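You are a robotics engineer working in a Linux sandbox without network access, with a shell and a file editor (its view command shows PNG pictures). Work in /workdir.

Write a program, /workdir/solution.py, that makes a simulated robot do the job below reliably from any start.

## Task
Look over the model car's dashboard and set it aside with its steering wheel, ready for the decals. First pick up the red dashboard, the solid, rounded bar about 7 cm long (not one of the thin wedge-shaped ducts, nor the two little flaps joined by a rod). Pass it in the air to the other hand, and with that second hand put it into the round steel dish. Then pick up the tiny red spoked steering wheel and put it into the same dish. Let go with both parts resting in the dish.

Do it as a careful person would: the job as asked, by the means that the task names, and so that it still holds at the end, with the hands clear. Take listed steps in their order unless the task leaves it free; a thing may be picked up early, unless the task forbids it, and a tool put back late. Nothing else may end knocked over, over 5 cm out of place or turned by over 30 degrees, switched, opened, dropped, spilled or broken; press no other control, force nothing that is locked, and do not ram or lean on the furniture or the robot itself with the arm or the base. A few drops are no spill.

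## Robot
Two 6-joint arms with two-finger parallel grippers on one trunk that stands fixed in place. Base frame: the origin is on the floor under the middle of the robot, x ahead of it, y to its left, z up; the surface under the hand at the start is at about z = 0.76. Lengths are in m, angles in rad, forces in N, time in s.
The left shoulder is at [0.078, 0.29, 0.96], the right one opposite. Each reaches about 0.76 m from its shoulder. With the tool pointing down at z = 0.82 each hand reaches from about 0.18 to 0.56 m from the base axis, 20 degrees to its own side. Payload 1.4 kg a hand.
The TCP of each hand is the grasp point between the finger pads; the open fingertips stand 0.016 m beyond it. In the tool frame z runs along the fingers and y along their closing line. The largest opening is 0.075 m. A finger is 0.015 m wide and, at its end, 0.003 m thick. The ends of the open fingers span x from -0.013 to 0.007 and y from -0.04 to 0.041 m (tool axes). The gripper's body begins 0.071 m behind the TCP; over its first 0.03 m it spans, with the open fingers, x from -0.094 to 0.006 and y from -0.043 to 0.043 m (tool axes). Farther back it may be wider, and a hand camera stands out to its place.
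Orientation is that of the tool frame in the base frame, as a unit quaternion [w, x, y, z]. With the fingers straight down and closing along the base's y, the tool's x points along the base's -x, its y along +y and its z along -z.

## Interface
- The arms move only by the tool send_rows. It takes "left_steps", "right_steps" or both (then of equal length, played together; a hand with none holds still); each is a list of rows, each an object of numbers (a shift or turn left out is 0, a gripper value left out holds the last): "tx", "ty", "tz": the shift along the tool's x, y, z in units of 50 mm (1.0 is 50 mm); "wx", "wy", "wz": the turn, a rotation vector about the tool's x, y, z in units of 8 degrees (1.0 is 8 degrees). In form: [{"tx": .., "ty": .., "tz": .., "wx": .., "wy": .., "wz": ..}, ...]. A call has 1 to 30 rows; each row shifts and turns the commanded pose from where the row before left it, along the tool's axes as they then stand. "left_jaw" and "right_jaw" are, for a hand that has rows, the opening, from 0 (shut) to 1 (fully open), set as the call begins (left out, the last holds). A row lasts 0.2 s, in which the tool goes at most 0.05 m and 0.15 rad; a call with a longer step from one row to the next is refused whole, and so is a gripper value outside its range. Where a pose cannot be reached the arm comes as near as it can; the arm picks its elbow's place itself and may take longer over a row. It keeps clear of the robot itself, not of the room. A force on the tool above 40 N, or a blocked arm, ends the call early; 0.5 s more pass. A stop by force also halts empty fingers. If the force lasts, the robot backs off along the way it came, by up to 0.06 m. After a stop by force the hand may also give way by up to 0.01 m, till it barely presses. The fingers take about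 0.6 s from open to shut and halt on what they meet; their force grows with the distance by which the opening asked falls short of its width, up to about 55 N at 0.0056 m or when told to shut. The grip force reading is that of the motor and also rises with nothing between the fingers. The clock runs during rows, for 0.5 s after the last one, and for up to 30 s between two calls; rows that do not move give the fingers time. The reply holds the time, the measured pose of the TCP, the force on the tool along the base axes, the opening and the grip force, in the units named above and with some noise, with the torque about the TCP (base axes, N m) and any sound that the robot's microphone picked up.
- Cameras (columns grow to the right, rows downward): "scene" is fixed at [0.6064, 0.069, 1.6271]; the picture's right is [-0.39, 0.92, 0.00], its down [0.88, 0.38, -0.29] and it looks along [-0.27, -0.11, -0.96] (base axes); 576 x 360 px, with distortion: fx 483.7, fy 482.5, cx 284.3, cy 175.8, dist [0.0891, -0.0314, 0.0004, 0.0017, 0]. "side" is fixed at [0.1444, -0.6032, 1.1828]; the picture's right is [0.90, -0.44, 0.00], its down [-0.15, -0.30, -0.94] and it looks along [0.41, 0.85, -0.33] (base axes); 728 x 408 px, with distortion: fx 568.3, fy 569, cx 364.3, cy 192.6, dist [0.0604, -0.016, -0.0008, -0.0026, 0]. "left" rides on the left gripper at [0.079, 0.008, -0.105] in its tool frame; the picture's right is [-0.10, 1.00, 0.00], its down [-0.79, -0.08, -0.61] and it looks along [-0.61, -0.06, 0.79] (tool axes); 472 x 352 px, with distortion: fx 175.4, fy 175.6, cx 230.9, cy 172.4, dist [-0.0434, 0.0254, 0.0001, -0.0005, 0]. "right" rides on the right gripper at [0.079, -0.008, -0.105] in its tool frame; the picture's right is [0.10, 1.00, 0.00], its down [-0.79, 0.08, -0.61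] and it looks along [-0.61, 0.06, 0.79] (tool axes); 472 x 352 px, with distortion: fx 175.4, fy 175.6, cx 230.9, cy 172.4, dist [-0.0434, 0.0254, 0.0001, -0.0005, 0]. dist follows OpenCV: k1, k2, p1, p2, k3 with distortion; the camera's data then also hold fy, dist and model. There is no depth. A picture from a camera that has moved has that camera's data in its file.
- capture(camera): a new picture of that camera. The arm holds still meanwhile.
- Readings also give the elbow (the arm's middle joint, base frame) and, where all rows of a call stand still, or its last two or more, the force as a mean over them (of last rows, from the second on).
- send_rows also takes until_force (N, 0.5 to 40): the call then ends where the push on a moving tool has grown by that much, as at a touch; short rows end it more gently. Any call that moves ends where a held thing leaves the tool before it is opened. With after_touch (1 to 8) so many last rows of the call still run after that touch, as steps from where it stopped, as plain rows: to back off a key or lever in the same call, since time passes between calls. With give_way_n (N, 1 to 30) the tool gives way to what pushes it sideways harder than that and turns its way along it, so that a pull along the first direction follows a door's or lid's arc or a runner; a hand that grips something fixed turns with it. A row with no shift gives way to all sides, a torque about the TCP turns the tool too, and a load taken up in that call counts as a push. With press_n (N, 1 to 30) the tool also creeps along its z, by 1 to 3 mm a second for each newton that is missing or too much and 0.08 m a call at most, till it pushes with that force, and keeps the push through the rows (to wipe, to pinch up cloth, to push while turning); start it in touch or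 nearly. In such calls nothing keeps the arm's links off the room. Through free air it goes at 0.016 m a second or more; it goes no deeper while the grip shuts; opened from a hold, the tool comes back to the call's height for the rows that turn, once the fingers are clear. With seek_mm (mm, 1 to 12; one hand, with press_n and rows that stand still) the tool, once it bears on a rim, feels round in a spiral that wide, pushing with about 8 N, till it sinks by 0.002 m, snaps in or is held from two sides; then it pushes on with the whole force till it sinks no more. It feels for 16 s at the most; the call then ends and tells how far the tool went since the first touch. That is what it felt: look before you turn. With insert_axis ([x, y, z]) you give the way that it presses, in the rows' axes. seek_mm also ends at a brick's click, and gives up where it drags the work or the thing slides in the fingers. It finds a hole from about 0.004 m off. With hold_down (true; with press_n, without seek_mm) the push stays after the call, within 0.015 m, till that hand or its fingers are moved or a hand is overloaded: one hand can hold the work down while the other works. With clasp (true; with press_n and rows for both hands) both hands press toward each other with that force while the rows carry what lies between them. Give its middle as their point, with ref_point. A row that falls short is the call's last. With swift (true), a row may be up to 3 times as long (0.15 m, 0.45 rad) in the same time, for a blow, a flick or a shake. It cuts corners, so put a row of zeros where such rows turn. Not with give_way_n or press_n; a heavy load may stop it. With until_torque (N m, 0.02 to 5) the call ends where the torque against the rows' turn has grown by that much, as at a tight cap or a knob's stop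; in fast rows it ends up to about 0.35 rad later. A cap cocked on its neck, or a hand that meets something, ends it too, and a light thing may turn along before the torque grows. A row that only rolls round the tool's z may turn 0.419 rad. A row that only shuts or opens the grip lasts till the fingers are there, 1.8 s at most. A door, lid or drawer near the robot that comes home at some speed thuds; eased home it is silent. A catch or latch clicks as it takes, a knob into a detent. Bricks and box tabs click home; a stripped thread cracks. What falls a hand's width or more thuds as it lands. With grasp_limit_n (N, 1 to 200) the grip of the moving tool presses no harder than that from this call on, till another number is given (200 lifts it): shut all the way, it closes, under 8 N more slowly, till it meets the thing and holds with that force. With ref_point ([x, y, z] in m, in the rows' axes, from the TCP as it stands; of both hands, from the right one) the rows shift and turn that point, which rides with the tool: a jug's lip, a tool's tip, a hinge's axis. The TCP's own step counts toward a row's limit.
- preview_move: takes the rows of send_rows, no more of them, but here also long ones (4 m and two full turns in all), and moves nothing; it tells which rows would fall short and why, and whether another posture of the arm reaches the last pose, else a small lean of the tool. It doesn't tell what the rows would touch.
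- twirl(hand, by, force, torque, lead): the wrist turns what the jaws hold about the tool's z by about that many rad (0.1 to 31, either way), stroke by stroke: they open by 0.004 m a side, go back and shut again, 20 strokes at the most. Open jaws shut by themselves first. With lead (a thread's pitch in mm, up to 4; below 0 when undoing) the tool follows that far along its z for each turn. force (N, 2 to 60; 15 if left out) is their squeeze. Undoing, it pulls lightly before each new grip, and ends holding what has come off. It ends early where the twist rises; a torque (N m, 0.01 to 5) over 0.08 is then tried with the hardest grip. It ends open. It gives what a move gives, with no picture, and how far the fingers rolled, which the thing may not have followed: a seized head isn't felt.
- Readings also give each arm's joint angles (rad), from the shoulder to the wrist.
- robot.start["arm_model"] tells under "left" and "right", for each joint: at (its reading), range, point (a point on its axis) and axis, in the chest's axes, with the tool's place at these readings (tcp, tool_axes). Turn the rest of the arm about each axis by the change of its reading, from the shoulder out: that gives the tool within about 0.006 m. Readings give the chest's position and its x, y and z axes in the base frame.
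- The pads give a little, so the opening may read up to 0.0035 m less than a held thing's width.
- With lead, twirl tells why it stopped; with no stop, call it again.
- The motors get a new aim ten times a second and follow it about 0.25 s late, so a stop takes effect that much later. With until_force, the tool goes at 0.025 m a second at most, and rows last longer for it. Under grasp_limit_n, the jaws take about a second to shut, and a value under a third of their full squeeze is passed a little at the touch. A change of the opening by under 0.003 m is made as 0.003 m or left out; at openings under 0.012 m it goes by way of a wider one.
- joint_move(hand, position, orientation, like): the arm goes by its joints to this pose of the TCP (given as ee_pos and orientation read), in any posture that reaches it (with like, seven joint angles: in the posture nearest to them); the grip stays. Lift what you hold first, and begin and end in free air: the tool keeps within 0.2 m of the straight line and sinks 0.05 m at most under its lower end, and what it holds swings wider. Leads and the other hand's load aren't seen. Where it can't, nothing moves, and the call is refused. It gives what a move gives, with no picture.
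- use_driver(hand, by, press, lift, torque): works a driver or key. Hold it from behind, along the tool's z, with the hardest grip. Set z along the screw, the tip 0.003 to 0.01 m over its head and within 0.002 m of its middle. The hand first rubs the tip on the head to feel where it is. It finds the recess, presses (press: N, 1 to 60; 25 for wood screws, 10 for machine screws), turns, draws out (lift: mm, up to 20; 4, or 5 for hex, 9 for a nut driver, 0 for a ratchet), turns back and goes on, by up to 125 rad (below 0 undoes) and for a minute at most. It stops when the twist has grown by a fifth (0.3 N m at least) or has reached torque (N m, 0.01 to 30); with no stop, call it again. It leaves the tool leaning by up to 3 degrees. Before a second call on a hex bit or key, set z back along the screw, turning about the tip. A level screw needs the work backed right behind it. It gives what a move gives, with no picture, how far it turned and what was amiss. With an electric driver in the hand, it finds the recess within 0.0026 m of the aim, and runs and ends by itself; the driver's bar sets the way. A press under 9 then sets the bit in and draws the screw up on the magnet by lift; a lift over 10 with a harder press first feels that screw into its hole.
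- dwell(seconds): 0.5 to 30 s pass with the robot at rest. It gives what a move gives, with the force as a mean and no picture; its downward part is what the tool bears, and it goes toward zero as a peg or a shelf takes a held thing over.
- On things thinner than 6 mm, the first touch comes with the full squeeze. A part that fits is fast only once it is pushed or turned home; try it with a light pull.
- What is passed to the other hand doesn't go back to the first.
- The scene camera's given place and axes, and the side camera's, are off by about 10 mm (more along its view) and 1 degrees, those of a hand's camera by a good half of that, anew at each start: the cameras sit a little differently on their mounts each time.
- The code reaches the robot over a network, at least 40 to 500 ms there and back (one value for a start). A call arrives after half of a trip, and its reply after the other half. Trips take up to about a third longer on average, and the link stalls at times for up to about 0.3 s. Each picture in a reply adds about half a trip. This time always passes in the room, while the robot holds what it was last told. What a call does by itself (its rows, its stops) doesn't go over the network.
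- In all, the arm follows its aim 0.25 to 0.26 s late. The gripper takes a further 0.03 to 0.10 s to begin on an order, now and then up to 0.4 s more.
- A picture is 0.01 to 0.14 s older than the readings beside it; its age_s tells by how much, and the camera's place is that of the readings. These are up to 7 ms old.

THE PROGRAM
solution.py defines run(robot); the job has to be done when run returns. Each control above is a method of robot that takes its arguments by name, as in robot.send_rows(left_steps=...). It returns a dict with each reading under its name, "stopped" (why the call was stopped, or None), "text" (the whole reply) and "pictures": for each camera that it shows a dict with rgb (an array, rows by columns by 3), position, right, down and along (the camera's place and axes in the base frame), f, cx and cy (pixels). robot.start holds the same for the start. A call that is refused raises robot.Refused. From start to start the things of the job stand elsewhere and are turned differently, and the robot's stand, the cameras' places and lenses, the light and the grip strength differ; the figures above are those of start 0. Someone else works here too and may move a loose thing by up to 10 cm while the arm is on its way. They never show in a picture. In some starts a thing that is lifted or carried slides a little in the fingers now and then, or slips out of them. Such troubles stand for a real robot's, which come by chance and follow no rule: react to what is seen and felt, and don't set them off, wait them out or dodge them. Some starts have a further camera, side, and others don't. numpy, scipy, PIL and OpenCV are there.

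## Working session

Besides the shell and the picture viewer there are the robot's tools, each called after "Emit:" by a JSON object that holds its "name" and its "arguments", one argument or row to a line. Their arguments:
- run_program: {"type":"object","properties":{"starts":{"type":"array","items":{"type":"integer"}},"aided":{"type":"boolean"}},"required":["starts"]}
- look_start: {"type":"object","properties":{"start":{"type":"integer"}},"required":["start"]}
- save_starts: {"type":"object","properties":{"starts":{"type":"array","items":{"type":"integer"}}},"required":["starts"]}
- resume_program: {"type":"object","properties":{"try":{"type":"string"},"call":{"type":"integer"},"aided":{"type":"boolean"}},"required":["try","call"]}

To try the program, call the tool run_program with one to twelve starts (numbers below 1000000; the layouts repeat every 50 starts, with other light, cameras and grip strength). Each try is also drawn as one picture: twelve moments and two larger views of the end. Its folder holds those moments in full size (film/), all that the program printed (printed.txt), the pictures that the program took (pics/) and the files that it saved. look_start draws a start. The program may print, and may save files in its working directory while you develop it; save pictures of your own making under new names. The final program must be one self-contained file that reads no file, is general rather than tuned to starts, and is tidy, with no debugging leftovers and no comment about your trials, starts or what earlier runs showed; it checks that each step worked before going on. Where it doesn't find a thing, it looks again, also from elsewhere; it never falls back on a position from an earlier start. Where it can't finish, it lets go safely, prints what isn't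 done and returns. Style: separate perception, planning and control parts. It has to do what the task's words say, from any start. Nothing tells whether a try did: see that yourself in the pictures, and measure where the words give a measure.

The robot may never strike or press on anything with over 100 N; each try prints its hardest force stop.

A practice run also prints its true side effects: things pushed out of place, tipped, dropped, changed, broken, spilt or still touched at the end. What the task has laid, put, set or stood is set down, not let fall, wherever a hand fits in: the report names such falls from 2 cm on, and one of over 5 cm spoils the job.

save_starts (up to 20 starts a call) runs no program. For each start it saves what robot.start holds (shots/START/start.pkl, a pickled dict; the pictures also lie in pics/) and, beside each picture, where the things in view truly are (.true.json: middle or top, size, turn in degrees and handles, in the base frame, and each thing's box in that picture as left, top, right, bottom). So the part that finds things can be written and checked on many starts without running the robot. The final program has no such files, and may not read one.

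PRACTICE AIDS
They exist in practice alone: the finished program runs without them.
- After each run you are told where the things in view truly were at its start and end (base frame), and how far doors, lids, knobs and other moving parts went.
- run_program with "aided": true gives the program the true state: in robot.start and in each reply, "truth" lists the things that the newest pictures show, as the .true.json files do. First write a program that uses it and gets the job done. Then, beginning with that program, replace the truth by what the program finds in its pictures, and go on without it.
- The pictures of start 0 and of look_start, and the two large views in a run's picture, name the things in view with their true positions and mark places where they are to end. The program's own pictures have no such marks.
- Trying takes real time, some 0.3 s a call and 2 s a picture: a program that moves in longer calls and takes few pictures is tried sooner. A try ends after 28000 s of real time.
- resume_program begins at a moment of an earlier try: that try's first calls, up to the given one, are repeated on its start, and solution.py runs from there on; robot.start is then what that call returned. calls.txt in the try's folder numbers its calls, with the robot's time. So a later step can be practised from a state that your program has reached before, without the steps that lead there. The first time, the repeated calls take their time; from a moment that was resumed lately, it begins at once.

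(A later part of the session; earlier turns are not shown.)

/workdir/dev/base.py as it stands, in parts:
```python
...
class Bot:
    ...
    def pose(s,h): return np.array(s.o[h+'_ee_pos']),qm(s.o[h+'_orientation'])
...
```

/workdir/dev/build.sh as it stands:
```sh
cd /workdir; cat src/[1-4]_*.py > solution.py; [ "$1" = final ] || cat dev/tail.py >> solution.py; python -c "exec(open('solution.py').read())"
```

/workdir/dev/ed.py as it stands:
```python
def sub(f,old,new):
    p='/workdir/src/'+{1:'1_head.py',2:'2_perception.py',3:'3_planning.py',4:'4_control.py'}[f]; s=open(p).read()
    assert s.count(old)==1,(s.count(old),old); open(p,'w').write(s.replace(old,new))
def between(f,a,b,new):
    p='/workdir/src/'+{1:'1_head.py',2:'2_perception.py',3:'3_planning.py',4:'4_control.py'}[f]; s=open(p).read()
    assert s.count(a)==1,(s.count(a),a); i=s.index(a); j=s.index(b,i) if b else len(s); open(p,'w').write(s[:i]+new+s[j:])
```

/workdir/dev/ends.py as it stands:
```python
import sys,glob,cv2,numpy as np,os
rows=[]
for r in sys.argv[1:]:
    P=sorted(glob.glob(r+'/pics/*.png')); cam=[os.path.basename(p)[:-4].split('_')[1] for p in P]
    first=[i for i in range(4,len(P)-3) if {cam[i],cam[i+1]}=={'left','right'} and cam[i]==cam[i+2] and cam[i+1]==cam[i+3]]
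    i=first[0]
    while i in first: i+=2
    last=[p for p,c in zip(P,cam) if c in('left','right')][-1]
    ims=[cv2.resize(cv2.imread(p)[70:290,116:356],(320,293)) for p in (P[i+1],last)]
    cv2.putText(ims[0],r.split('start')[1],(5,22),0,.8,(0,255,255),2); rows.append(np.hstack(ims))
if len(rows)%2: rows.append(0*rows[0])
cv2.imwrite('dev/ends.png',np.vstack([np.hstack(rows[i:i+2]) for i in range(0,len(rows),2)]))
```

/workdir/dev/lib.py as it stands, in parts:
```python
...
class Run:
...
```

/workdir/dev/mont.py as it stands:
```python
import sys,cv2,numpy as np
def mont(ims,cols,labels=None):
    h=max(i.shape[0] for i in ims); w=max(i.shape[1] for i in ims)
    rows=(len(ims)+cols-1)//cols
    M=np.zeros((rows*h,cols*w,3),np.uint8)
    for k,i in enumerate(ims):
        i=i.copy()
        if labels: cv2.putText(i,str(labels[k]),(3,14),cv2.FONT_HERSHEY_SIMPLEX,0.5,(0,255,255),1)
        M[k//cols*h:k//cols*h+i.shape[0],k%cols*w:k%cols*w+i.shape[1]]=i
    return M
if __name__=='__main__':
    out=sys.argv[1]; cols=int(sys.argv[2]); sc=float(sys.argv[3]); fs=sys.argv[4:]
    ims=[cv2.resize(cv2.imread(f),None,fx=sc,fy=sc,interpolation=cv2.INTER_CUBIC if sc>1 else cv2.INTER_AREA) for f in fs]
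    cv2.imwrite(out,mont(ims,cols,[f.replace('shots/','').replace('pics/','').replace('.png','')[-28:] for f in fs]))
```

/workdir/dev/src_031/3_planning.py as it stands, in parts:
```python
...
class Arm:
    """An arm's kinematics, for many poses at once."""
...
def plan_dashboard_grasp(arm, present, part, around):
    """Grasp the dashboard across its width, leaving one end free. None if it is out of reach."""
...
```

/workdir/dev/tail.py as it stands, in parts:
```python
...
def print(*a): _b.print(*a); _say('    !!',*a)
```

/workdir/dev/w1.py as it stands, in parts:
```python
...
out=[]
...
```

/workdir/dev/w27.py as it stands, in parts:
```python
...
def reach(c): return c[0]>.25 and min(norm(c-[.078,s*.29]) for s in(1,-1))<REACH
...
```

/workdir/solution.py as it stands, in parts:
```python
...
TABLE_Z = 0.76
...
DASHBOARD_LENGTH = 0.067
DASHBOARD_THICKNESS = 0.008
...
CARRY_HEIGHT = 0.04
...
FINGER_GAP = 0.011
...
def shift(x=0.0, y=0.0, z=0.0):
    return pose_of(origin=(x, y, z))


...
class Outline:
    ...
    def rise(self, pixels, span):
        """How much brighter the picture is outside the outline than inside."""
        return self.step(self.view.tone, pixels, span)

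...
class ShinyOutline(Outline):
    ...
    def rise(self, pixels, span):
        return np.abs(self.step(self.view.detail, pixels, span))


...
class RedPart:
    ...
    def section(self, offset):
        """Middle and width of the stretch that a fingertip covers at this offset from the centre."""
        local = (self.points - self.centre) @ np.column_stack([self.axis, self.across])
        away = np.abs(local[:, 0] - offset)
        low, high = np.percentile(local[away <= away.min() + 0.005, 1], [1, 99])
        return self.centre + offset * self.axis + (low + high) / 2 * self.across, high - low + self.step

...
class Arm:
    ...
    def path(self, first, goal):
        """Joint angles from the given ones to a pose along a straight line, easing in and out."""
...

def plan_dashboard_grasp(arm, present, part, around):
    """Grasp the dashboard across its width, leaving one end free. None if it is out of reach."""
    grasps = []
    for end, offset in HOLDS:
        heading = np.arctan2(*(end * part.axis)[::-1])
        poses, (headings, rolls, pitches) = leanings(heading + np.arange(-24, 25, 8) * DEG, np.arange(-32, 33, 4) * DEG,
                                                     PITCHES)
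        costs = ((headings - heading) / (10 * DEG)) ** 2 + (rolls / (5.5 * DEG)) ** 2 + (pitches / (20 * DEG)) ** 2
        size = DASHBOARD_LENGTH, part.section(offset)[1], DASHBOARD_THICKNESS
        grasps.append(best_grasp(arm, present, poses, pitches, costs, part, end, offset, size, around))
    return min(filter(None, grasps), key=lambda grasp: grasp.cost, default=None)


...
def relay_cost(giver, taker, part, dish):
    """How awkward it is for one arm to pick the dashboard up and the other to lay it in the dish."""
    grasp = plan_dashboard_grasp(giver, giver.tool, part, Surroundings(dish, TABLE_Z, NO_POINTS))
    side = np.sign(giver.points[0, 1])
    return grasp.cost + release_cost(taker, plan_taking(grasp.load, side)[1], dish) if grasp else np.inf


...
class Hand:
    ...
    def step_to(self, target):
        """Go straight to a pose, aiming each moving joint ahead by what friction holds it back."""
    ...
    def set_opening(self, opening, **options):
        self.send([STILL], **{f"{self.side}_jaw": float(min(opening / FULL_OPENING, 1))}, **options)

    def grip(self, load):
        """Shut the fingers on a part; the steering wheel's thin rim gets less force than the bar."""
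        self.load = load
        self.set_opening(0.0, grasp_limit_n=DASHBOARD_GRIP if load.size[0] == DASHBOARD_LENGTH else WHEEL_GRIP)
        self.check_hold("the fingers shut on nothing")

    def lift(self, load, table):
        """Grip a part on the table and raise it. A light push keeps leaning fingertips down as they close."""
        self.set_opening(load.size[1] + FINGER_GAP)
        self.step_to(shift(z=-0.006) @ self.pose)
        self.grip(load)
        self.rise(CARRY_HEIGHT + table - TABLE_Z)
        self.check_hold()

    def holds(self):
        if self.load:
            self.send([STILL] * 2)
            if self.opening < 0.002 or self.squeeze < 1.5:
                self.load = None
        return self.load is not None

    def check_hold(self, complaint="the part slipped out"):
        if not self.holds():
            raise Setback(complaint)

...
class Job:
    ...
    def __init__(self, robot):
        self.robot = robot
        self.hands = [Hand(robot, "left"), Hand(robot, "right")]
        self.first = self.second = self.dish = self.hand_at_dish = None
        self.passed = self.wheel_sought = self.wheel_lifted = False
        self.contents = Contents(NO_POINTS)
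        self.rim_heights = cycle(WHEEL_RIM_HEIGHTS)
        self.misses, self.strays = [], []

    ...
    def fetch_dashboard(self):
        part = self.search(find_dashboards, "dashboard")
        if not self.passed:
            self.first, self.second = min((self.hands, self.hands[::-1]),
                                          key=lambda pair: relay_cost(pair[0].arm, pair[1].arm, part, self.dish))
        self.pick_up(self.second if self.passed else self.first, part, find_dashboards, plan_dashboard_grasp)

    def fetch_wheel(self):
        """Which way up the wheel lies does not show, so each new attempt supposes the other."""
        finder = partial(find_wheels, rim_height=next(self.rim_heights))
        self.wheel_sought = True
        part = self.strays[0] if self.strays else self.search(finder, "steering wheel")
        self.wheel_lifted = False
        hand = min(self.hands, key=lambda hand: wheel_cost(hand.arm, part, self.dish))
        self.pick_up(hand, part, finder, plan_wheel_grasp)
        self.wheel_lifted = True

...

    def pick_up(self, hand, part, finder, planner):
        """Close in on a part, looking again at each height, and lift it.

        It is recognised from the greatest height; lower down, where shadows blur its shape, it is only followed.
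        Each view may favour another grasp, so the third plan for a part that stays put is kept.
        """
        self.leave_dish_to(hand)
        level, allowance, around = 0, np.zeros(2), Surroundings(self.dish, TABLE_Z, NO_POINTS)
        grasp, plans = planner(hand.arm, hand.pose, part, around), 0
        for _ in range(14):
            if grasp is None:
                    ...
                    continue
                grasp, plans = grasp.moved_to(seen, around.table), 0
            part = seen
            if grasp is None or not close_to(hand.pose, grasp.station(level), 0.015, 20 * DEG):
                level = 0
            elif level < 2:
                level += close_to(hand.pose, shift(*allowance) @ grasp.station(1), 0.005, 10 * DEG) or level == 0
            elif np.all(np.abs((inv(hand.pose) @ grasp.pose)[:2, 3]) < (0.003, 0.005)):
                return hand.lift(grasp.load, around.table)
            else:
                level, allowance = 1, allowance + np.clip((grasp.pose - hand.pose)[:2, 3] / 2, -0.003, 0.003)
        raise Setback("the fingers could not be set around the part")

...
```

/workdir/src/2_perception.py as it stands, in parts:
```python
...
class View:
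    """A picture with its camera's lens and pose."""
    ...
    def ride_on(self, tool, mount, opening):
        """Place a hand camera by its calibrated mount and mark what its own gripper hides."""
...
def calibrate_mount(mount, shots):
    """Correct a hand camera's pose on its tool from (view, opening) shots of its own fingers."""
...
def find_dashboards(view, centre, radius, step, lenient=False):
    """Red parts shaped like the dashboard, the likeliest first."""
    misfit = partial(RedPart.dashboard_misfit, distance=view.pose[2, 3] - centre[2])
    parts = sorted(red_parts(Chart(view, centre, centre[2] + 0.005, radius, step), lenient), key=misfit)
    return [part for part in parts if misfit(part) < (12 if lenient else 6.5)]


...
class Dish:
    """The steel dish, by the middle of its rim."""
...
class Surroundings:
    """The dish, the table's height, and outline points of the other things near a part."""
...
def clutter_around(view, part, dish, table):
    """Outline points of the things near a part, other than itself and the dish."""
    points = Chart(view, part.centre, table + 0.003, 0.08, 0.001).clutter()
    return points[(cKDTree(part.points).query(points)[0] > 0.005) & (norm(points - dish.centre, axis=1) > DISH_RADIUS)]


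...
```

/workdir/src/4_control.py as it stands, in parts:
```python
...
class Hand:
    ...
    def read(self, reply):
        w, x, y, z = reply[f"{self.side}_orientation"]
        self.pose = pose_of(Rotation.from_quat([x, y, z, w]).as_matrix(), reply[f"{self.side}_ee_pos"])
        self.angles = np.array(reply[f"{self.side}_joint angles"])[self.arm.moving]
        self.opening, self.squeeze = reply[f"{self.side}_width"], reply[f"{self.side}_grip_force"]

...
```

```bash
cd /workdir && sh dev/build.sh final && cp solution.py dev/solution_036.py && md5sum solution.py && diff dev/solution_033.py solution.py; ls runs | sed 's/.*start//' | sort -n | uniq | tail -20 | tr '\n' ' '
```

```text
6f8ba51b1c154da9102613e48bd6d455  solution.py
619c619,623
<     """Steering wheels that lie on the table close to the dish, in its shadow or partly under its rim."""
---
>     """Steering wheels that lie on the table close to the dish, in its shadow or partly under its rim.
> 
>     What is partly behind a finger may be the corner of something larger, and is left out.
>     """
>     gripper = view.hidden.copy()
620a625
>     outline = circle(1.3 * WHEEL_RADIUS, 16)
622c627,628
<     return [wheel for wheel in wheels if norm(wheel.centre - dish.centre) < BESIDE_DISH]
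---
>     return [wheel for wheel in wheels if norm(wheel.centre - dish.centre) < BESIDE_DISH
>             and not sample(gripper, view.project(np.append(wheel.centre, dish.foot[2]) + outline)).any()]
1219a1226,1230
>     def promising(self, things):
>         """The things in reach, leaving out places that have been tried in vain."""
>         return [thing for thing in filter(self.within_reach, things)
>                 if all(norm(thing.centre - miss) > 0.005 for miss in self.misses)]
> 
1221c1232
<         """The first thing in reach that a finder sees, leaving out places where a close look found nothing."""
---
>         """The first promising thing that a finder sees."""
1223,1225c1234,1236
<             for thing in filter(self.within_reach, finder(view, BENCH_MIDDLE, BENCH_RADIUS, 0.001)):
<                 if all(norm(thing.centre - miss) > 0.005 for miss in self.misses):
<                     return thing
---
>             things = self.promising(finder(view, BENCH_MIDDLE, BENCH_RADIUS, 0.001))
>             if things:
>                 return things[0]
1430,1431c1441,1443
<             self.strays = [] if self.contents.wheel else wheels_beside(view, self.dish)
<             if self.contents.dashboard and (self.contents.wheel or self.strays or not self.wheel_sought):
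---
>             wheel_lost = self.wheel_sought and not self.contents.wheel
>             self.strays = self.promising(wheels_beside(view, self.dish)) if wheel_lost else []
>             if self.contents.dashboard and (self.strays or not wheel_lost):
114 115 119 123 151 152 173 223 303 305 307 309 311 313 315 317 319 321 324 327 
```

Emit:
{"name": "run_program", "arguments": {
  "starts": [43]
}}

```text
start 43: the program ran to its end; ended at 356 s after 194 calls; force stops 0; side effects: none; picture: runs/036_start43/film.png
truly, at the start (base frame, m): red dashboard middle [0.52, 0.071, 0.765], turned 172.0 degrees; steel parts dish middle [0.637, -0.064, 0.768], turned 86.0 degrees; red steering wheel middle [0.56, -0.184, 0.762], turned 73.0 degrees; red cabin tub middle [0.656, 0.052, 0.771], turned -70.0 degrees; tweezers leaf middle [0.601, -0.3, 0.763], turned to -0.0 degrees (shut 0.0, open 4.0); steel tweezers middle [0.606, -0.3, 0.764], turned -90.0 degrees
truly, at the end (base frame, m): red dashboard middle [0.632, -0.066, 0.771], turned 122.0 degrees; steel parts dish middle [0.633, -0.066, 0.768], turned 85.0 degrees; red steering wheel middle [0.614, -0.078, 0.766], turned -130.0 degrees; tweezers leaf middle [0.601, -0.3, 0.763], turned to -0.0 degrees (shut 0.0, open 4.0); grey sanding stick middle [0.615, 0.4, 0.762], turned -86.0 degrees; steel tweezers middle [0.606, -0.3, 0.764], turned -90.0 degrees
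truly, parts that move: tweezers leaf turns from 0 (shut) to 4 (open) degrees: -0 at the start, -0 to -0 on the way, -0 at the end
Both parts lie in the dish.
```

Emit:
{"name": "run_program", "arguments": {
  "starts": [1000,1004,1008,1012,1016,1020,1023,1028,1035,1039,1043,1048]
}}

```text
start 1000: the program ran to its end; ended at 325 s after 159 calls; force stops 0; side effects: none; picture: runs/037_start1000/film.png
truly, at the start (base frame, m): red dashboard middle [0.486, 0.079, 0.765], turned 161.0 degrees; steel parts dish middle [0.586, -0.059, 0.768], turned 66.0 degrees; red steering wheel middle [0.491, -0.034, 0.762], turned -2.0 degrees; tweezers leaf middle [0.551, -0.25, 0.763], turned to -0.0 degrees (shut 0.0, open 4.0); steel tweezers middle [0.556, -0.25, 0.764], turned -90.0 degrees; red cabin tub middle [0.606, 0.102, 0.771], turned -70.0 degrees
truly, at the end (base frame, m): red dashboard middle [0.592, -0.057, 0.772], turned 112.0 degrees; steel parts dish middle [0.589, -0.06, 0.768], turned 66.0 degrees; red steering wheel middle [0.577, -0.068, 0.767], turned -17.0 degrees; grey sanding stick middle [0.565, 0.45, 0.762], turned -86.0 degrees; tweezers leaf middle [0.551, -0.25, 0.763], turned to -0.0 degrees (shut 0.0, open 4.0); steel tweezers middle [0.556, -0.25, 0.764], turned -90.0 degrees; open kit box middle [0.485, -0.715, 0.784], turned 180.0 degrees; red body shell middle [0.445, -0.761, 0.782], turned -92.0 degrees
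truly, parts that move: tweezers leaf turns from 0 (shut) to 4 (open) degrees: -0 at the start, -0 to -0 on the way, -0 at the end
Both parts lie in the dish.

start 1004: the program ran to its end; ended at 347 s after 184 calls; force stops 0; side effects: none; picture: runs/037_start1004/film.png
truly, at the start (base frame, m): red dashboard middle [0.424, 0.111, 0.765], turned -141.0 degrees; steel parts dish middle [0.521, -0.079, 0.768], turned -6.0 degrees; red steering wheel middle [0.344, -0.167, 0.762], turned -22.0 degrees; steel tweezers middle [0.506, -0.25, 0.764], turned -90.0 degrees; tweezers leaf middle [0.501, -0.25, 0.763], turned to -0.0 degrees (shut 0.0, open 4.0); grey sanding stick middle [0.515, 0.45, 0.762], turned -86.0 degrees; red cabin tub middle [0.556, 0.102, 0.771], turned -70.0 degrees; steel paint stirrer middle [0.582, 0.628, 0.761], turned 0.0 degrees; yellow cement brush middle [0.601, 0.656, 0.763], turned 3.0 degrees
truly, at the end (base frame, m): red dashboard middle [0.519, -0.077, 0.772], turned 125.0 degrees; steel parts dish middle [0.516, -0.077, 0.768], turned -3.0 degrees; red steering wheel middle [0.503, -0.089, 0.766], turned 11.0 degrees; grey sanding stick middle [0.515, 0.45, 0.762], turned -86.0 degrees; tweezers leaf middle [0.501, -0.25, 0.763], turned to -0.0 degrees (shut 0.0, open 4.0); steel tweezers middle [0.506, -0.25, 0.764], turned -90.0 degrees; open kit box middle [0.435, -0.715, 0.784], turned 180.0 degrees; red body shell middle [0.395, -0.761, 0.782], turned -92.0 degrees; clear window piece middle [0.488, -0.689, 0.767], turned -170.0 degrees; rear silver model wheel middle [0.463, -0.737, 0.767], turned -90.0 degrees; rear model tyre middle [0.463, -0.737, 0.767], turned -90.0 degrees;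 kit box lid middle [0.645, -0.432, 0.78], turned 0.0 degrees; front silver model wheel middle [0.505, -0.72, 0.765], turned -90.0 degrees
truly, parts that move: tweezers leaf turns from 0 (shut) to 4 (open) degrees: -0 at the start, -0 to -0 on the way, -0 at the end
Both parts lie in the dish.

start 1008: the program ran to its end; ended at 340 s after 181 calls; force stops 0; side effects: none; picture: runs/037_start1008/film.png
truly, at the start (base frame, m): red dashboard middle [0.431, 0.148, 0.765], turned 44.0 degrees; steel parts dish middle [0.59, -0.088, 0.768], turned 118.0 degrees; red steering wheel middle [0.492, -0.059, 0.762], turned -35.0 degrees; tweezers leaf middle [0.551, -0.25, 0.763], turned to -0.0 degrees (shut 0.0, open 4.0); steel tweezers middle [0.556, -0.25, 0.764], turned -90.0 degrees; red cabin tub middle [0.606, 0.102, 0.771], turned -70.0 degrees
truly, at the end (base frame, m): red dashboard middle [0.585, -0.093, 0.772], turned -62.0 degrees; steel parts dish middle [0.586, -0.092, 0.768], turned 123.0 degrees; red steering wheel middle [0.567, -0.095, 0.766], turned 54.0 degrees; grey sanding stick middle [0.565, 0.45, 0.762], turned -86.0 degrees; tweezers leaf middle [0.551, -0.25, 0.763], turned to -0.0 degrees (shut 0.0, open 4.0); steel tweezers middle [0.556, -0.25, 0.764], turned -90.0 degrees; open kit box middle [0.485, -0.715, 0.784], turned 180.0 degrees; red body shell middle [0.445, -0.761, 0.782], turned -92.0 degrees; clear window piece middle [0.538, -0.689, 0.767], turned -170.0 degrees
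truly, parts that move: tweezers leaf turns from 0 (shut) to 4 (open) degrees: -0 at the start, -0 to -0 on the way, -0 at the end
Both parts lie in the dish.

start 1012: the program ran to its end; ended at 796 s after 410 calls; force stops 0; side effects: none; picture: runs/037_start1012/film.png
truly, at the start (base frame, m): red dashboard middle [0.54, 0.059, 0.765], turned -112.0 degrees; steel parts dish middle [0.615, -0.089, 0.768], turned 47.0 degrees; red steering wheel middle [0.521, -0.234, 0.762], turned -31.0 degrees; tweezers leaf middle [0.601, -0.3, 0.763], turned to -0.0 degrees (shut 0.0, open 4.0); steel tweezers middle [0.606, -0.3, 0.764], turned -90.0 degrees; grey sanding stick middle [0.615, 0.4, 0.762], turned -86.0 degrees; turntable button middle [0.361, 0.79, 0.776], slid to -0.0 (shut 0.0, open 0.002); turntable platter middle [0.47, 0.79, 0.789], turned to 0.0 degrees (shut 0.0, open 360.0); display turntable middle [0.459, 0.79, 0.773], turned -90.0 degrees
truly, at the end (base frame, m): red dashboard middle [0.611, -0.087, 0.774], turned -35.0 degrees; steel parts dish middle [0.61, -0.09, 0.768], turned 50.0 degrees; red steering wheel middle [0.6, -0.102, 0.766], turned 51.0 degrees; grey sanding stick middle [0.615, 0.4, 0.762], turned -86.0 degrees; tweezers leaf middle [0.601, -0.3, 0.763], turned to -0.0 degrees (shut 0.0, open 4.0); steel tweezers middle [0.606, -0.3, 0.764], turned -90.0 degrees
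truly, parts that move: tweezers leaf turns from 0 (shut) to 4 (open) degrees: -0 at the start, -0 to -0 on the way, -0 at the end; turntable button slides from 0 (shut) to 2 (open) mm: -0 at the start, -0 to -0 on the way, -0 at the end; turntable platter turns from 0 (shut) to 360 (open) degrees: 0 at the start, 0 to 0 on the way, 0 at the end
Setback: stopped in row 2 (left hand): the held thing left the tool; the commanded pose is now the measured one.
Setback: the fingers shut on nothing.
Setback: the fingers shut on nothing.
Setback: the fingers shut on nothing.
Setback: stopped in row 9 (right hand): the held thing left the tool; the commanded pose is now the measured one.
Setback: stopped in row 15 (right hand): the held thing left the tool; the commanded pose is now the measured one.
Both parts lie in the dish.

start 1016: the program ran to its end; ended at 345 s after 166 calls; force stops 0; side effects: none; picture: runs/037_start1016/film.png
truly, at the start (base frame, m): red dashboard middle [0.455, 0.162, 0.765], turned 107.0 degrees; steel parts dish middle [0.537, -0.106, 0.768], turned -3.0 degrees; red steering wheel middle [0.359, -0.173, 0.762], turned -35.0 degrees; grey sanding stick middle [0.515, 0.45, 0.762], turned -86.0 degrees; tweezers leaf middle [0.501, -0.25, 0.763], turned to -0.0 degrees (shut 0.0, open 4.0); steel tweezers middle [0.506, -0.25, 0.764], turned -90.0 degrees; steel paint stirrer middle [0.582, 0.628, 0.761], turned 0.0 degrees; red cabin tub middle [0.556, 0.102, 0.771], turned -70.0 degrees
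truly, at the end (base frame, m): red dashboard middle [0.542, -0.101, 0.771], turned 126.0 degrees; steel parts dish middle [0.534, -0.104, 0.768], turned 1.0 degrees; red steering wheel middle [0.523, -0.113, 0.766], turned 13.0 degrees; grey sanding stick middle [0.515, 0.45, 0.762], turned -86.0 degrees; tweezers leaf middle [0.501, -0.25, 0.763], turned to -0.0 degrees (shut 0.0, open 4.0); steel tweezers middle [0.506, -0.25, 0.764], turned -90.0 degrees; open kit box middle [0.435, -0.715, 0.784], turned 180.0 degrees; red body shell middle [0.395, -0.761, 0.782], turned -92.0 degrees; clear window piece middle [0.488, -0.689, 0.767], turned -170.0 degrees; rear silver model wheel middle [0.463, -0.737, 0.767], turned -90.0 degrees; rear model tyre middle [0.463, -0.737, 0.767], turned -90.0 degrees; kit box lid middle [0.645, -0.432, 0.78], turned 0.0 degrees; front silver model wheel middle [0.505, -0.72, 0.765], turned -90.0 degrees; steel paint stirrer middle [0.582, 0.628, 0.761], turned 0.0 degrees
truly, parts that move: tweezers leaf turns from 0 (shut) to 4 (open) degrees: -0 at the start, -0 to -0 on the way, -0 at the end
Both parts lie in the dish.

start 1020: the program ran to its end; ended at 370 s after 194 calls; force stops 0; side effects: none; picture: runs/037_start1020/film.png
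truly, at the start (base frame, m): red dashboard middle [0.553, 0.113, 0.765], turned 4.0 degrees; steel parts dish middle [0.629, -0.061, 0.768], turned 165.0 degrees; red steering wheel middle [0.573, -0.221, 0.762], turned 65.0 degrees; tweezers leaf middle [0.601, -0.25, 0.763], turned to -0.0 degrees (shut 0.0, open 4.0); steel tweezers middle [0.606, -0.25, 0.764], turned -90.0 degrees; grey sanding stick middle [0.615, 0.45, 0.762], turned -86.0 degrees
truly, at the end (base frame, m): red dashboard middle [0.623, -0.059, 0.775], turned -127.0 degrees; steel parts dish middle [0.627, -0.06, 0.768], turned 167.0 degrees; red steering wheel middle [0.649, -0.066, 0.766], turned 24.0 degrees; grey sanding stick middle [0.615, 0.45, 0.762], turned -86.0 degrees; tweezers leaf middle [0.601, -0.25, 0.763], turned to -0.0 degrees (shut 0.0, open 4.0); steel tweezers middle [0.606, -0.25, 0.764], turned -90.0 degrees; red body shell middle [0.495, -0.761, 0.782], turned -92.0 degrees; open kit box middle [0.535, -0.715, 0.784], turned 180.0 degrees
truly, parts that move: tweezers leaf turns from 0 (shut) to 4 (open) degrees: -0 at the start, -0 to -0 on the way, -0 at the end
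Both parts lie in the dish.

start 1023: the program ran to its end; ended at 305 s after 162 calls; force stops 0; side effects: none; picture: runs/037_start1023/film.png
truly, at the start (base frame, m): red dashboard middle [0.5, 0.157, 0.765], turned -162.0 degrees; steel parts dish middle [0.601, -0.007, 0.768], turned 85.0 degrees; red steering wheel middle [0.477, -0.014, 0.762], turned -154.0 degrees; tweezers leaf middle [0.552, -0.2, 0.763], turned to -0.0 degrees (shut 0.0, open 4.0); steel tweezers middle [0.556, -0.2, 0.764], turned -90.0 degrees; red cabin tub middle [0.606, 0.153, 0.771], turned -70.0 degrees; grey sanding stick middle [0.565, 0.5, 0.762], turned -86.0 degrees; red car seat middle [0.725, 0.301, 0.771], turned -150.0 degrees; small clear bag middle [0.73, 0.088, 0.763]
truly, at the end (base frame, m): red dashboard middle [0.596, -0.013, 0.771], turned 121.0 degrees; steel parts dish middle [0.598, -0.013, 0.768], turned 85.0 degrees; red steering wheel middle [0.583, -0.025, 0.766], turned 48.0 degrees; grey sanding stick middle [0.565, 0.5, 0.762], turned -86.0 degrees; open kit box middle [0.485, -0.665, 0.784], turned -180.0 degrees; red body shell middle [0.445, -0.71, 0.782], turned -92.0 degrees; tweezers leaf middle [0.552, -0.2, 0.763], turned to -0.0 degrees (shut 0.0, open 4.0); steel tweezers middle [0.556, -0.2, 0.764], turned -90.0 degrees
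truly, parts that move: tweezers leaf turns from 0 (shut) to 4 (open) degrees: -0 at the start, -0 to -0 on the way, -0 at the end
Both parts lie in the dish.

start 1028: the program ran to its end; ended at 311 s after 164 calls; force stops 0; side effects: none; picture: runs/037_start1028/film.png
truly, at the start (base frame, m): red dashboard middle [0.422, 0.133, 0.765], turned 111.0 degrees; steel parts dish middle [0.584, -0.032, 0.768], turned 149.0 degrees; red steering wheel middle [0.474, -0.023, 0.762], turned 73.0 degrees; steel tweezers middle [0.556, -0.25, 0.764], turned -90.0 degrees; tweezers leaf middle [0.551, -0.25, 0.763], turned to -0.0 degrees (shut 0.0, open 4.0); red cabin tub middle [0.606, 0.102, 0.771], turned -70.0 degrees
truly, at the end (base frame, m): red dashboard middle [0.585, -0.035, 0.771], turned 115.0 degrees; steel parts dish middle [0.586, -0.035, 0.768], turned 151.0 degrees; red steering wheel middle [0.568, -0.049, 0.766], turned -72.0 degrees; grey sanding stick middle [0.565, 0.45, 0.762], turned -86.0 degrees; tweezers leaf middle [0.551, -0.25, 0.763], turned to -0.0 degrees (shut 0.0, open 4.0); steel tweezers middle [0.556, -0.25, 0.764], turned -90.0 degrees; open kit box middle [0.485, -0.715, 0.784], turned 180.0 degrees; red body shell middle [0.445, -0.761, 0.782], turned -92.0 degrees; clear window piece middle [0.538, -0.689, 0.767], turned -170.0 degrees; rear silver model wheel middle [0.513, -0.737, 0.767], turned -90.0 degrees
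truly, parts that move: tweezers leaf turns from 0 (shut) to 4 (open) degrees: -0 at the start, -0 to -0 on the way, -0 at the end
Both parts lie in the dish.

start 1035: the program ran to its end; ended at 584 s after 269 calls; force stops 0; side effects: none; picture: runs/037_start1035/film.png
truly, at the start (base frame, m): red dashboard middle [0.535, 0.187, 0.765], turned -80.0 degrees; steel parts dish middle [0.653, 0.0, 0.768], turned 10.0 degrees; red steering wheel middle [0.539, -0.013, 0.762], turned -166.0 degrees; grey sanding stick middle [0.615, 0.5, 0.762], turned -86.0 degrees; tweezers leaf middle [0.601, -0.2, 0.763], turned to -0.0 degrees (shut 0.0, open 4.0); steel tweezers middle [0.606, -0.2, 0.764], turned -90.0 degrees
truly, at the end (base frame, m): red dashboard middle [0.649, -0.002, 0.772], turned -57.0 degrees; steel parts dish middle [0.648, -0.002, 0.768], turned 16.0 degrees; red steering wheel middle [0.636, -0.019, 0.766], turned -70.0 degrees; red body shell middle [0.495, -0.711, 0.782], turned -92.0 degrees; open kit box middle [0.535, -0.665, 0.784], turned 180.0 degrees; grey sanding stick middle [0.615, 0.5, 0.762], turned -86.0 degrees
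truly, parts that move: tweezers leaf turns from 0 (shut) to 4 (open) degrees: -0 at the start, -0 to -0 on the way, -0 at the end
Setback: the fingers shut on nothing.
Both parts lie in the dish.

start 1039: the program ran to its end; ended at 453 s after 201 calls; force stops 0; side effects: none; picture: runs/037_start1039/film.png
truly, at the start (base frame, m): red dashboard middle [0.507, 0.092, 0.765], turned -133.0 degrees; steel parts dish middle [0.606, -0.083, 0.768], turned 13.0 degrees; red steering wheel middle [0.486, -0.127, 0.762], turned -25.0 degrees; grey sanding stick middle [0.565, 0.4, 0.762], turned -86.0 degrees; steel tweezers middle [0.556, -0.3, 0.764], turned -90.0 degrees; tweezers leaf middle [0.552, -0.3, 0.763], turned to -0.0 degrees (shut 0.0, open 4.0); red cabin tub middle [0.606, 0.053, 0.771], turned -70.0 degrees; turntable platter middle [0.42, 0.79, 0.789], turned to 0.0 degrees (shut 0.0, open 360.0); display turntable middle [0.409, 0.79, 0.773], turned -90.0 degrees; steel paint stirrer middle [0.631, 0.578, 0.761], turned 0.0 degrees
truly, at the end (base frame, m): red dashboard middle [0.608, -0.088, 0.771], turned 113.0 degrees; steel parts dish middle [0.604, -0.087, 0.768], turned 11.0 degrees; red steering wheel middle [0.588, -0.095, 0.766], turned -84.0 degrees; grey sanding stick middle [0.565, 0.4, 0.762], turned -86.0 degrees; tweezers leaf middle [0.552, -0.3, 0.763], turned to -0.0 degrees (shut 0.0, open 4.0); steel tweezers middle [0.556, -0.3, 0.764], turned -90.0 degrees
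truly, parts that move: tweezers leaf turns from 0 (shut) to 4 (open) degrees: -0 at the start, -0 to -0 on the way, -0 at the end; turntable platter turns from 0 (shut) to 360 (open) degrees: 0 at the start, 0 to 0 on the way, 0 at the end
Setback: stopped in row 13 (left hand): the held thing left the tool; the commanded pose is now the measured one.
Setback: the part is not where it was seen.
Both parts lie in the dish.

start 1043: the program ran to its end; ended at 381 s after 205 calls; force stops 0; side effects: none; picture: runs/037_start1043/film.png
truly, at the start (base frame, m): red dashboard middle [0.52, 0.071, 0.765], turned 172.0 degrees; steel parts dish middle [0.637, -0.064, 0.768], turned 86.0 degrees; red steering wheel middle [0.56, -0.184, 0.762], turned 73.0 degrees; turntable button middle [0.361, 0.79, 0.776], slid to -0.0 (shut 0.0, open 0.002); grey sanding stick middle [0.615, 0.4, 0.762], turned -86.0 degrees; steel tweezers middle [0.606, -0.3, 0.764], turned -90.0 degrees; tweezers leaf middle [0.601, -0.3, 0.763], turned to -0.0 degrees (shut 0.0, open 4.0); turntable platter middle [0.47, 0.79, 0.789], turned to 0.0 degrees (shut 0.0, open 360.0); display turntable middle [0.459, 0.79, 0.773], turned -90.0 degrees; red cabin tub middle [0.656, 0.052, 0.771], turned -70.0 degrees
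truly, at the end (base frame, m): red dashboard middle [0.633, -0.066, 0.771], turned 127.0 degrees; steel parts dish middle [0.633, -0.066, 0.768], turned 91.0 degrees; red steering wheel middle [0.614, -0.072, 0.766], turned 71.0 degrees; grey sanding stick middle [0.615, 0.4, 0.762], turned -86.0 degrees; tweezers leaf middle [0.601, -0.3, 0.763], turned to -0.0 degrees (shut 0.0, open 4.0); steel tweezers middle [0.606, -0.3, 0.764], turned -90.0 degrees
truly, parts that move: turntable button slides from 0 (shut) to 2 (open) mm: -0 at the start, -0 to -0 on the way, -0 at the end; tweezers leaf turns from 0 (shut) to 4 (open) degrees: -0 at the start, -0 to -0 on the way, -0 at the end; turntable platter turns from 0 (shut) to 360 (open) degrees: 0 at the start, 0 to 0 on the way, 0 at the end
Both parts lie in the dish.

start 1048: the program ran to its end; ended at 344 s after 177 calls; force stops 0; side effects: none; picture: runs/037_start1048/film.png
truly, at the start (base frame, m): red dashboard middle [0.525, 0.113, 0.765], turned 156.0 degrees; steel parts dish middle [0.658, -0.041, 0.768], turned 80.0 degrees; red steering wheel middle [0.469, -0.188, 0.762], turned 55.0 degrees; tweezers leaf middle [0.601, -0.2, 0.763], turned to -0.0 degrees (shut 0.0, open 4.0); steel tweezers middle [0.606, -0.2, 0.764], turned -90.0 degrees; grey sanding stick middle [0.615, 0.5, 0.762], turned -86.0 degrees
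truly, at the end (base frame, m): red dashboard middle [0.655, -0.042, 0.771], turned 119.0 degrees; steel parts dish middle [0.656, -0.042, 0.768], turned 82.0 degrees; red steering wheel middle [0.638, -0.044, 0.767], turned -6.0 degrees; red body shell middle [0.495, -0.711, 0.782], turned -92.0 degrees; open kit box middle [0.535, -0.665, 0.784], turned 180.0 degrees; grey sanding stick middle [0.615, 0.5, 0.762], turned -86.0 degrees; tweezers leaf middle [0.601, -0.2, 0.763], turned to -0.0 degrees (shut 0.0, open 4.0)
truly, parts that move: tweezers leaf turns from 0 (shut) to 4 (open) degrees: -0 at the start, -0 to -0 on the way, -0 at the end
Both parts lie in the dish.
```

```bash
cd /workdir && python dev/ends.py runs/037_* && python - <<'E'
import cv2,glob,numpy as np,os
im=cv2.imread('dev/ends.png'); cv2.imwrite('dev/ends.png',cv2.resize(im,None,fx=.8,fy=.8,interpolation=cv2.INTER_AREA))
P=sorted(glob.glob('runs/037_start1012/pics/*.png'))[6:]; ims=[]
for p in P:
    im=cv2.imread(p); im=im[50:270,106:366] if 'scene' not in p else im
    im=cv2.resize(im,(170,144),interpolation=cv2.INTER_AREA); cv2.putText(im,os.path.basename(p)[:5],(3,14),0,.5,(0,255,255),1); ims.append(im)
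while len(ims)%9: ims.append(0*ims[0])
cv2.imwrite('dev/m.png',np.vstack([np.hstack(ims[i:i+9]) for i in range(0,len(ims),9)]))
E
cmp solution.py runs/037_start1048/solution.py && echo same-as-validated; grep -n 'open(\|truth\|pickle' solution.py
```

```text
same-as-validated
```

View /workdir/dev/ends.png

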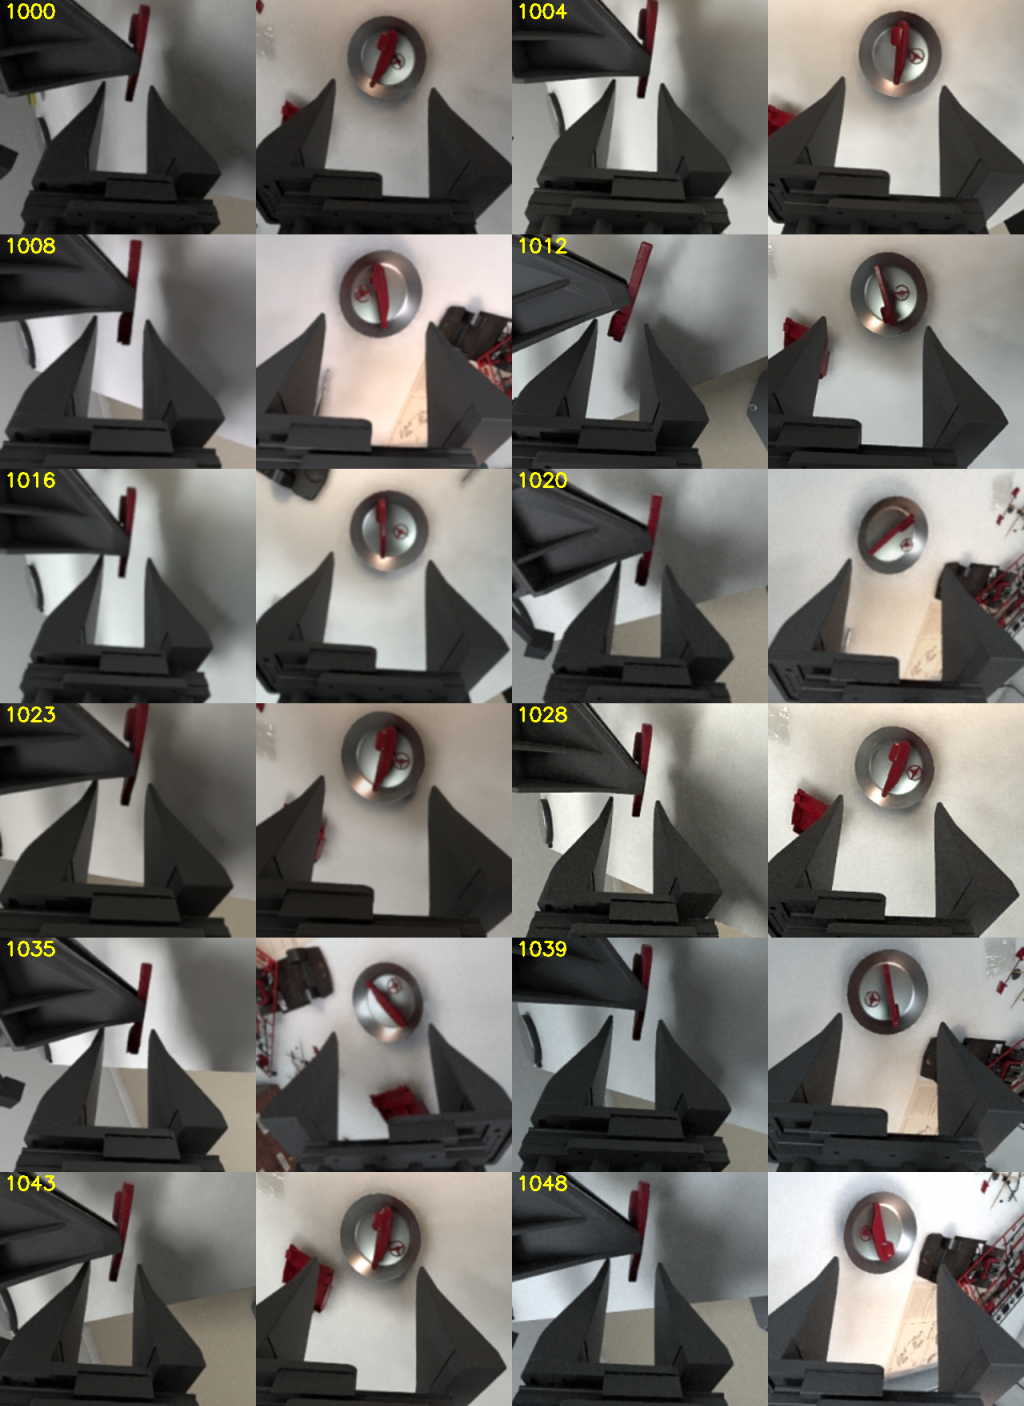

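View /workdir/dev/m.png

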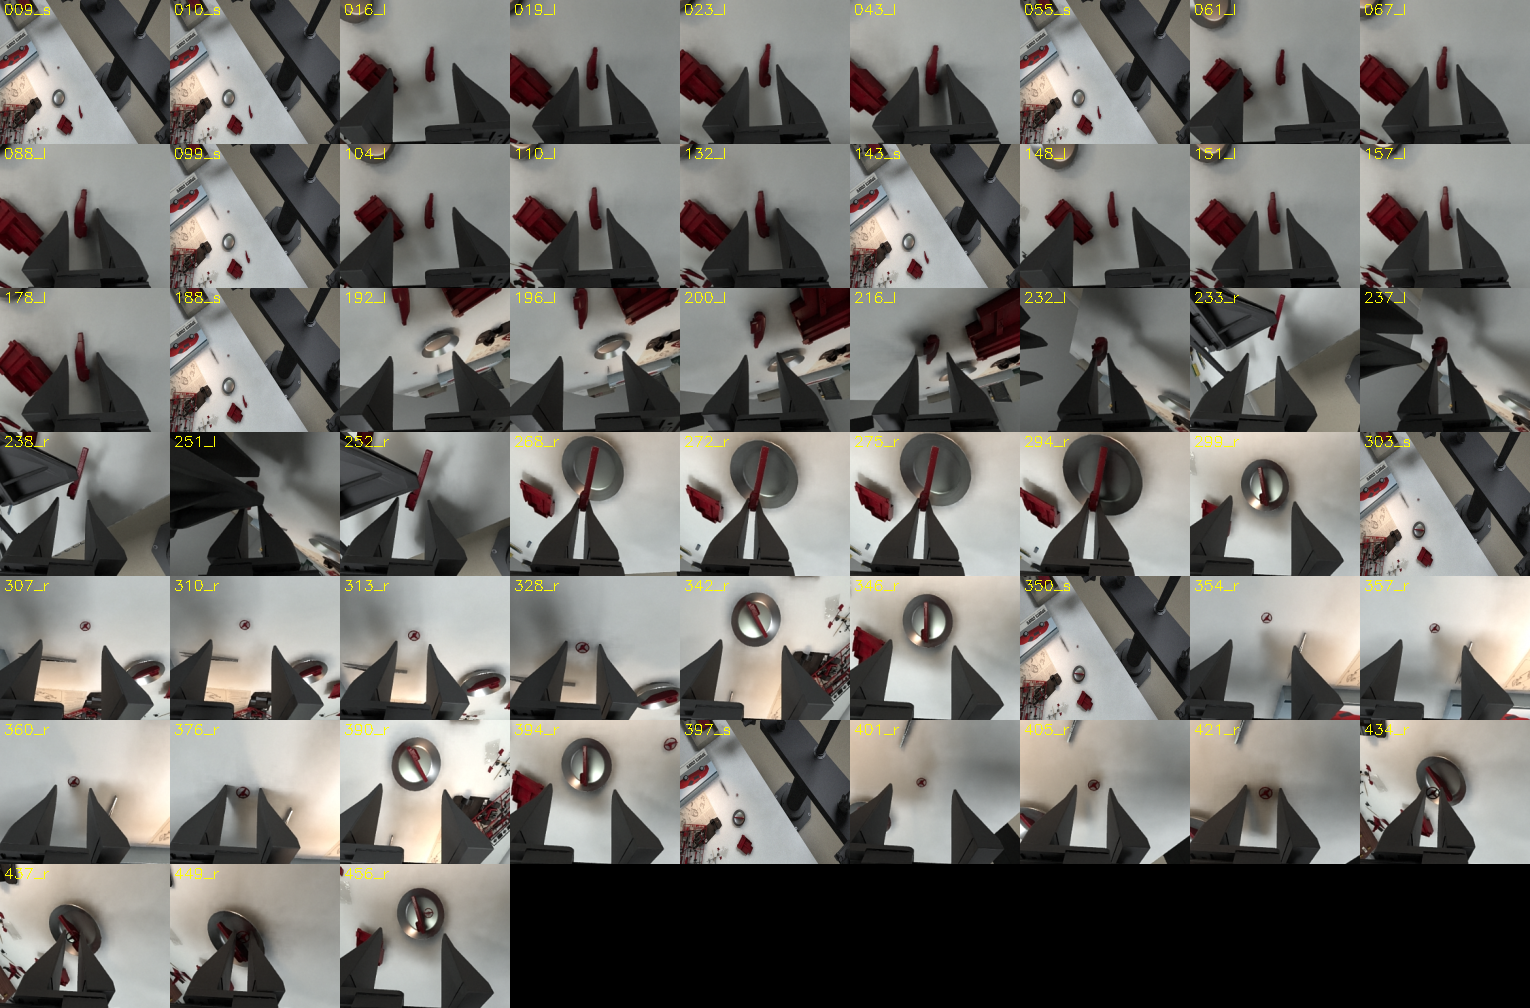

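```bash
cd /workdir && cat > /tmp/g.py <<'E'
exec(open('/workdir/dev/lib.py').read())
import json
D='runs/037_start1012/pics/'
def load(n):
    d=json.load(open(D+n+'.json')); d['rgb']=cv2.imread(D+n+'.png')[...,::-1]; return d
R=Run('runs/033_start303'); M=R.stated['left']; arm=Arm(R.L[0][2],'left')
m,q=calibrate_mount(M,[(View(load('000_left')),.075),(View(load('002_left')),.025)]); print('cal',q)
def hrp(T):
    e=Rotation.from_matrix(T[:3,:3]).as_euler('ZXY',degrees=True); return e.round(0)
for n in ('043','088','132','178','216'):
    T=View(load(n+'_left')).pose@inv(M); print(n,(T[:3,3]*1000).round(),'closing line slope deg',np.degrees(np.arcsin(T[2,1])).round(1),'x slope',np.degrees(np.arcsin(T[2,0])).round(1))
dish=Dish(np.array([.615,-.089,.777])); H=HOLDS
for n in ('016','061','104','148','196'):
    v=View(load(n+'_left')); T=v.pose@inv(M); v.ride_on(T,m,.075)
    p=find_dashboards(v,np.array([.54,.06,.76]),.16,.0005)[0]; ar=Surroundings(dish,.76,clutter_around(v,p,dish,.76)); out=[]
    for h in H:
        HOLDS=(h,); g=plan_dashboard_grasp(arm,T,p,ar)
        out.append(g and (round(float(g.cost),1),float(np.degrees(np.arcsin(g.pose[2,1])).round()),float(np.degrees(np.arcsin(g.pose[2,0])).round())))
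    print(n,(p.centre*1000).round(),out)
E
python /tmp/g.py
```

```text
cal 0.9768518518518519
043 [543.  63. 780.] closing line slope deg -4.6 x slope 15.4
088 [549.  60. 781.] closing line slope deg -9.3 x slope 15.6
132 [557.  52. 782.] closing line slope deg -13.3 x slope 9.9
178 [566.  52. 782.] closing line slope deg -12.8 x slope 15.1
216 [575.  50. 780.] closing line slope deg 8.0 x slope -35.4
016 [539.  57.] [(3.3, -4.0, 15.0), (5.1, 8.0, -20.0)]
061 [548.  54.] [(4.1, -8.0, 15.0), (6.6, 8.0, -30.0)]
104 [559.  48.] [(6.2, -12.0, 10.0), (7.2, 8.0, -35.0)]
148 [566.  45.] [(6.4, -12.0, 15.0), (7.2, 8.0, -35.0)]
196 [573.  50.] [(7.7, -12.0, 15.0), (7.8, 8.0, -35.0)]
```

```bash
cd /workdir && cp -r src dev/src_036 && python - <<'E'
exec(open('/workdir/dev/ed.py').read())
sub(3,'''def plan_dashboard_grasp(arm, present, part, around):
    """Grasp the dashboard across its width, leaving one end free. None if it is out of reach."""
''','''def plan_dashboard_grasp(arm, present, part, around, failed=()):
    """Grasp the dashboard across its width, leaving one end free. None if it is out of reach.

    Each grasp that has failed counts against its hold.
    """
''')
sub(3,'''        size = DASHBOARD_LENGTH, part.section(offset)[1], DASHBOARD_THICKNESS
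''','''        costs += 3 * sum(grasp.offset == offset for grasp in failed)
        size = DASHBOARD_LENGTH, part.section(offset)[1], DASHBOARD_THICKNESS
''')
between(4,'    def lift(self, load, table):','    def holds(self):','''    def lift(self, grasp):
        """Grip a part on the table and raise it. A light push keeps leaning fingertips down as they close."""
        self.set_opening(grasp.load.size[1] + FINGER_GAP)
        self.step_to(shift(z=-0.006) @ self.pose)
        self.grip(grasp.load)
        self.rise(CARRY_HEIGHT + grasp.spot[2] - TABLE_Z)
        self.check_hold()

''')
sub(4,'self.misses, self.strays = [], []','self.misses, self.strays, self.failed_grasps = [], [], []')
sub(4,'''        self.pick_up(self.second if self.passed else self.first, part, find_dashboards, plan_dashboard_grasp)
''','''        hand = self.second if self.passed else self.first
        grasp = self.close_in(hand, part, find_dashboards, partial(plan_dashboard_grasp, failed=self.failed_grasps))
        try:
            hand.lift(grasp)
        except Setback:
            self.failed_grasps.append(grasp)
            raise
        self.failed_grasps.clear()
''')
sub(4,'        self.pick_up(hand, part, finder, plan_wheel_grasp)\n','        hand.lift(self.close_in(hand, part, finder, plan_wheel_grasp))\n')
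sub(4,'''    def pick_up(self, hand, part, finder, planner):
        """Close in on a part, looking again at each height, and lift it.
''','''    def close_in(self, hand, part, finder, planner):
        """Set the open fingers around a part, looking again at each height, and give the grasp.
''')
sub(4,'return hand.lift(grasp.load, around.table)','return grasp')
E
awk 'length>120' src/*.py; sh dev/build.sh final && grep -n 'pick_up\|\.lift(' solution.py; cp solution.py dev/solution_038.py; md5sum solution.py
```

```text
1257:            hand.lift(grasp)
1270:        hand.lift(self.close_in(hand, part, finder, plan_wheel_grasp))
82a6e0277710b1dc82cb8b52c79c6e69  solution.py
```

Emit:
{"name": "run_program", "arguments": {
  "starts": [1012]
}}

```text
start 1012: the program ran to its end; ended at 571 s after 311 calls; force stops 0; side effects: none; picture: runs/038_start1012/film.png
truly, at the start (base frame, m): red dashboard middle [0.54, 0.059, 0.765], turned -112.0 degrees; steel parts dish middle [0.615, -0.089, 0.768], turned 47.0 degrees; red steering wheel middle [0.521, -0.234, 0.762], turned -31.0 degrees; tweezers leaf middle [0.601, -0.3, 0.763], turned to -0.0 degrees (shut 0.0, open 4.0); steel tweezers middle [0.606, -0.3, 0.764], turned -90.0 degrees; grey sanding stick middle [0.615, 0.4, 0.762], turned -86.0 degrees; turntable button middle [0.361, 0.79, 0.776], slid to -0.0 (shut 0.0, open 0.002); turntable platter middle [0.47, 0.79, 0.789], turned to 0.0 degrees (shut 0.0, open 360.0); display turntable middle [0.459, 0.79, 0.773], turned -90.0 degrees
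truly, at the end (base frame, m): red dashboard middle [0.613, -0.092, 0.771], turned -62.0 degrees; steel parts dish middle [0.612, -0.092, 0.768], turned 47.0 degrees; red steering wheel middle [0.593, -0.096, 0.766], turned -16.0 degrees; grey sanding stick middle [0.615, 0.4, 0.762], turned -86.0 degrees; tweezers leaf middle [0.601, -0.3, 0.763], turned to -0.0 degrees (shut 0.0, open 4.0); steel tweezers middle [0.606, -0.3, 0.764], turned -90.0 degrees
truly, parts that move: tweezers leaf turns from 0 (shut) to 4 (open) degrees: -0 at the start, -0 to -0 on the way, -0 at the end; turntable button slides from 0 (shut) to 2 (open) mm: -0 at the start, -0 to -0 on the way, -0 at the end; turntable platter turns from 0 (shut) to 360 (open) degrees: 0 at the start, 0 to 0 on the way, 0 at the end
Setback: stopped in row 5 (left hand): the held thing left the tool; the commanded pose is now the measured one.
Setback: the second hand could not be set around the dashboard.
Both parts lie in the dish.
```

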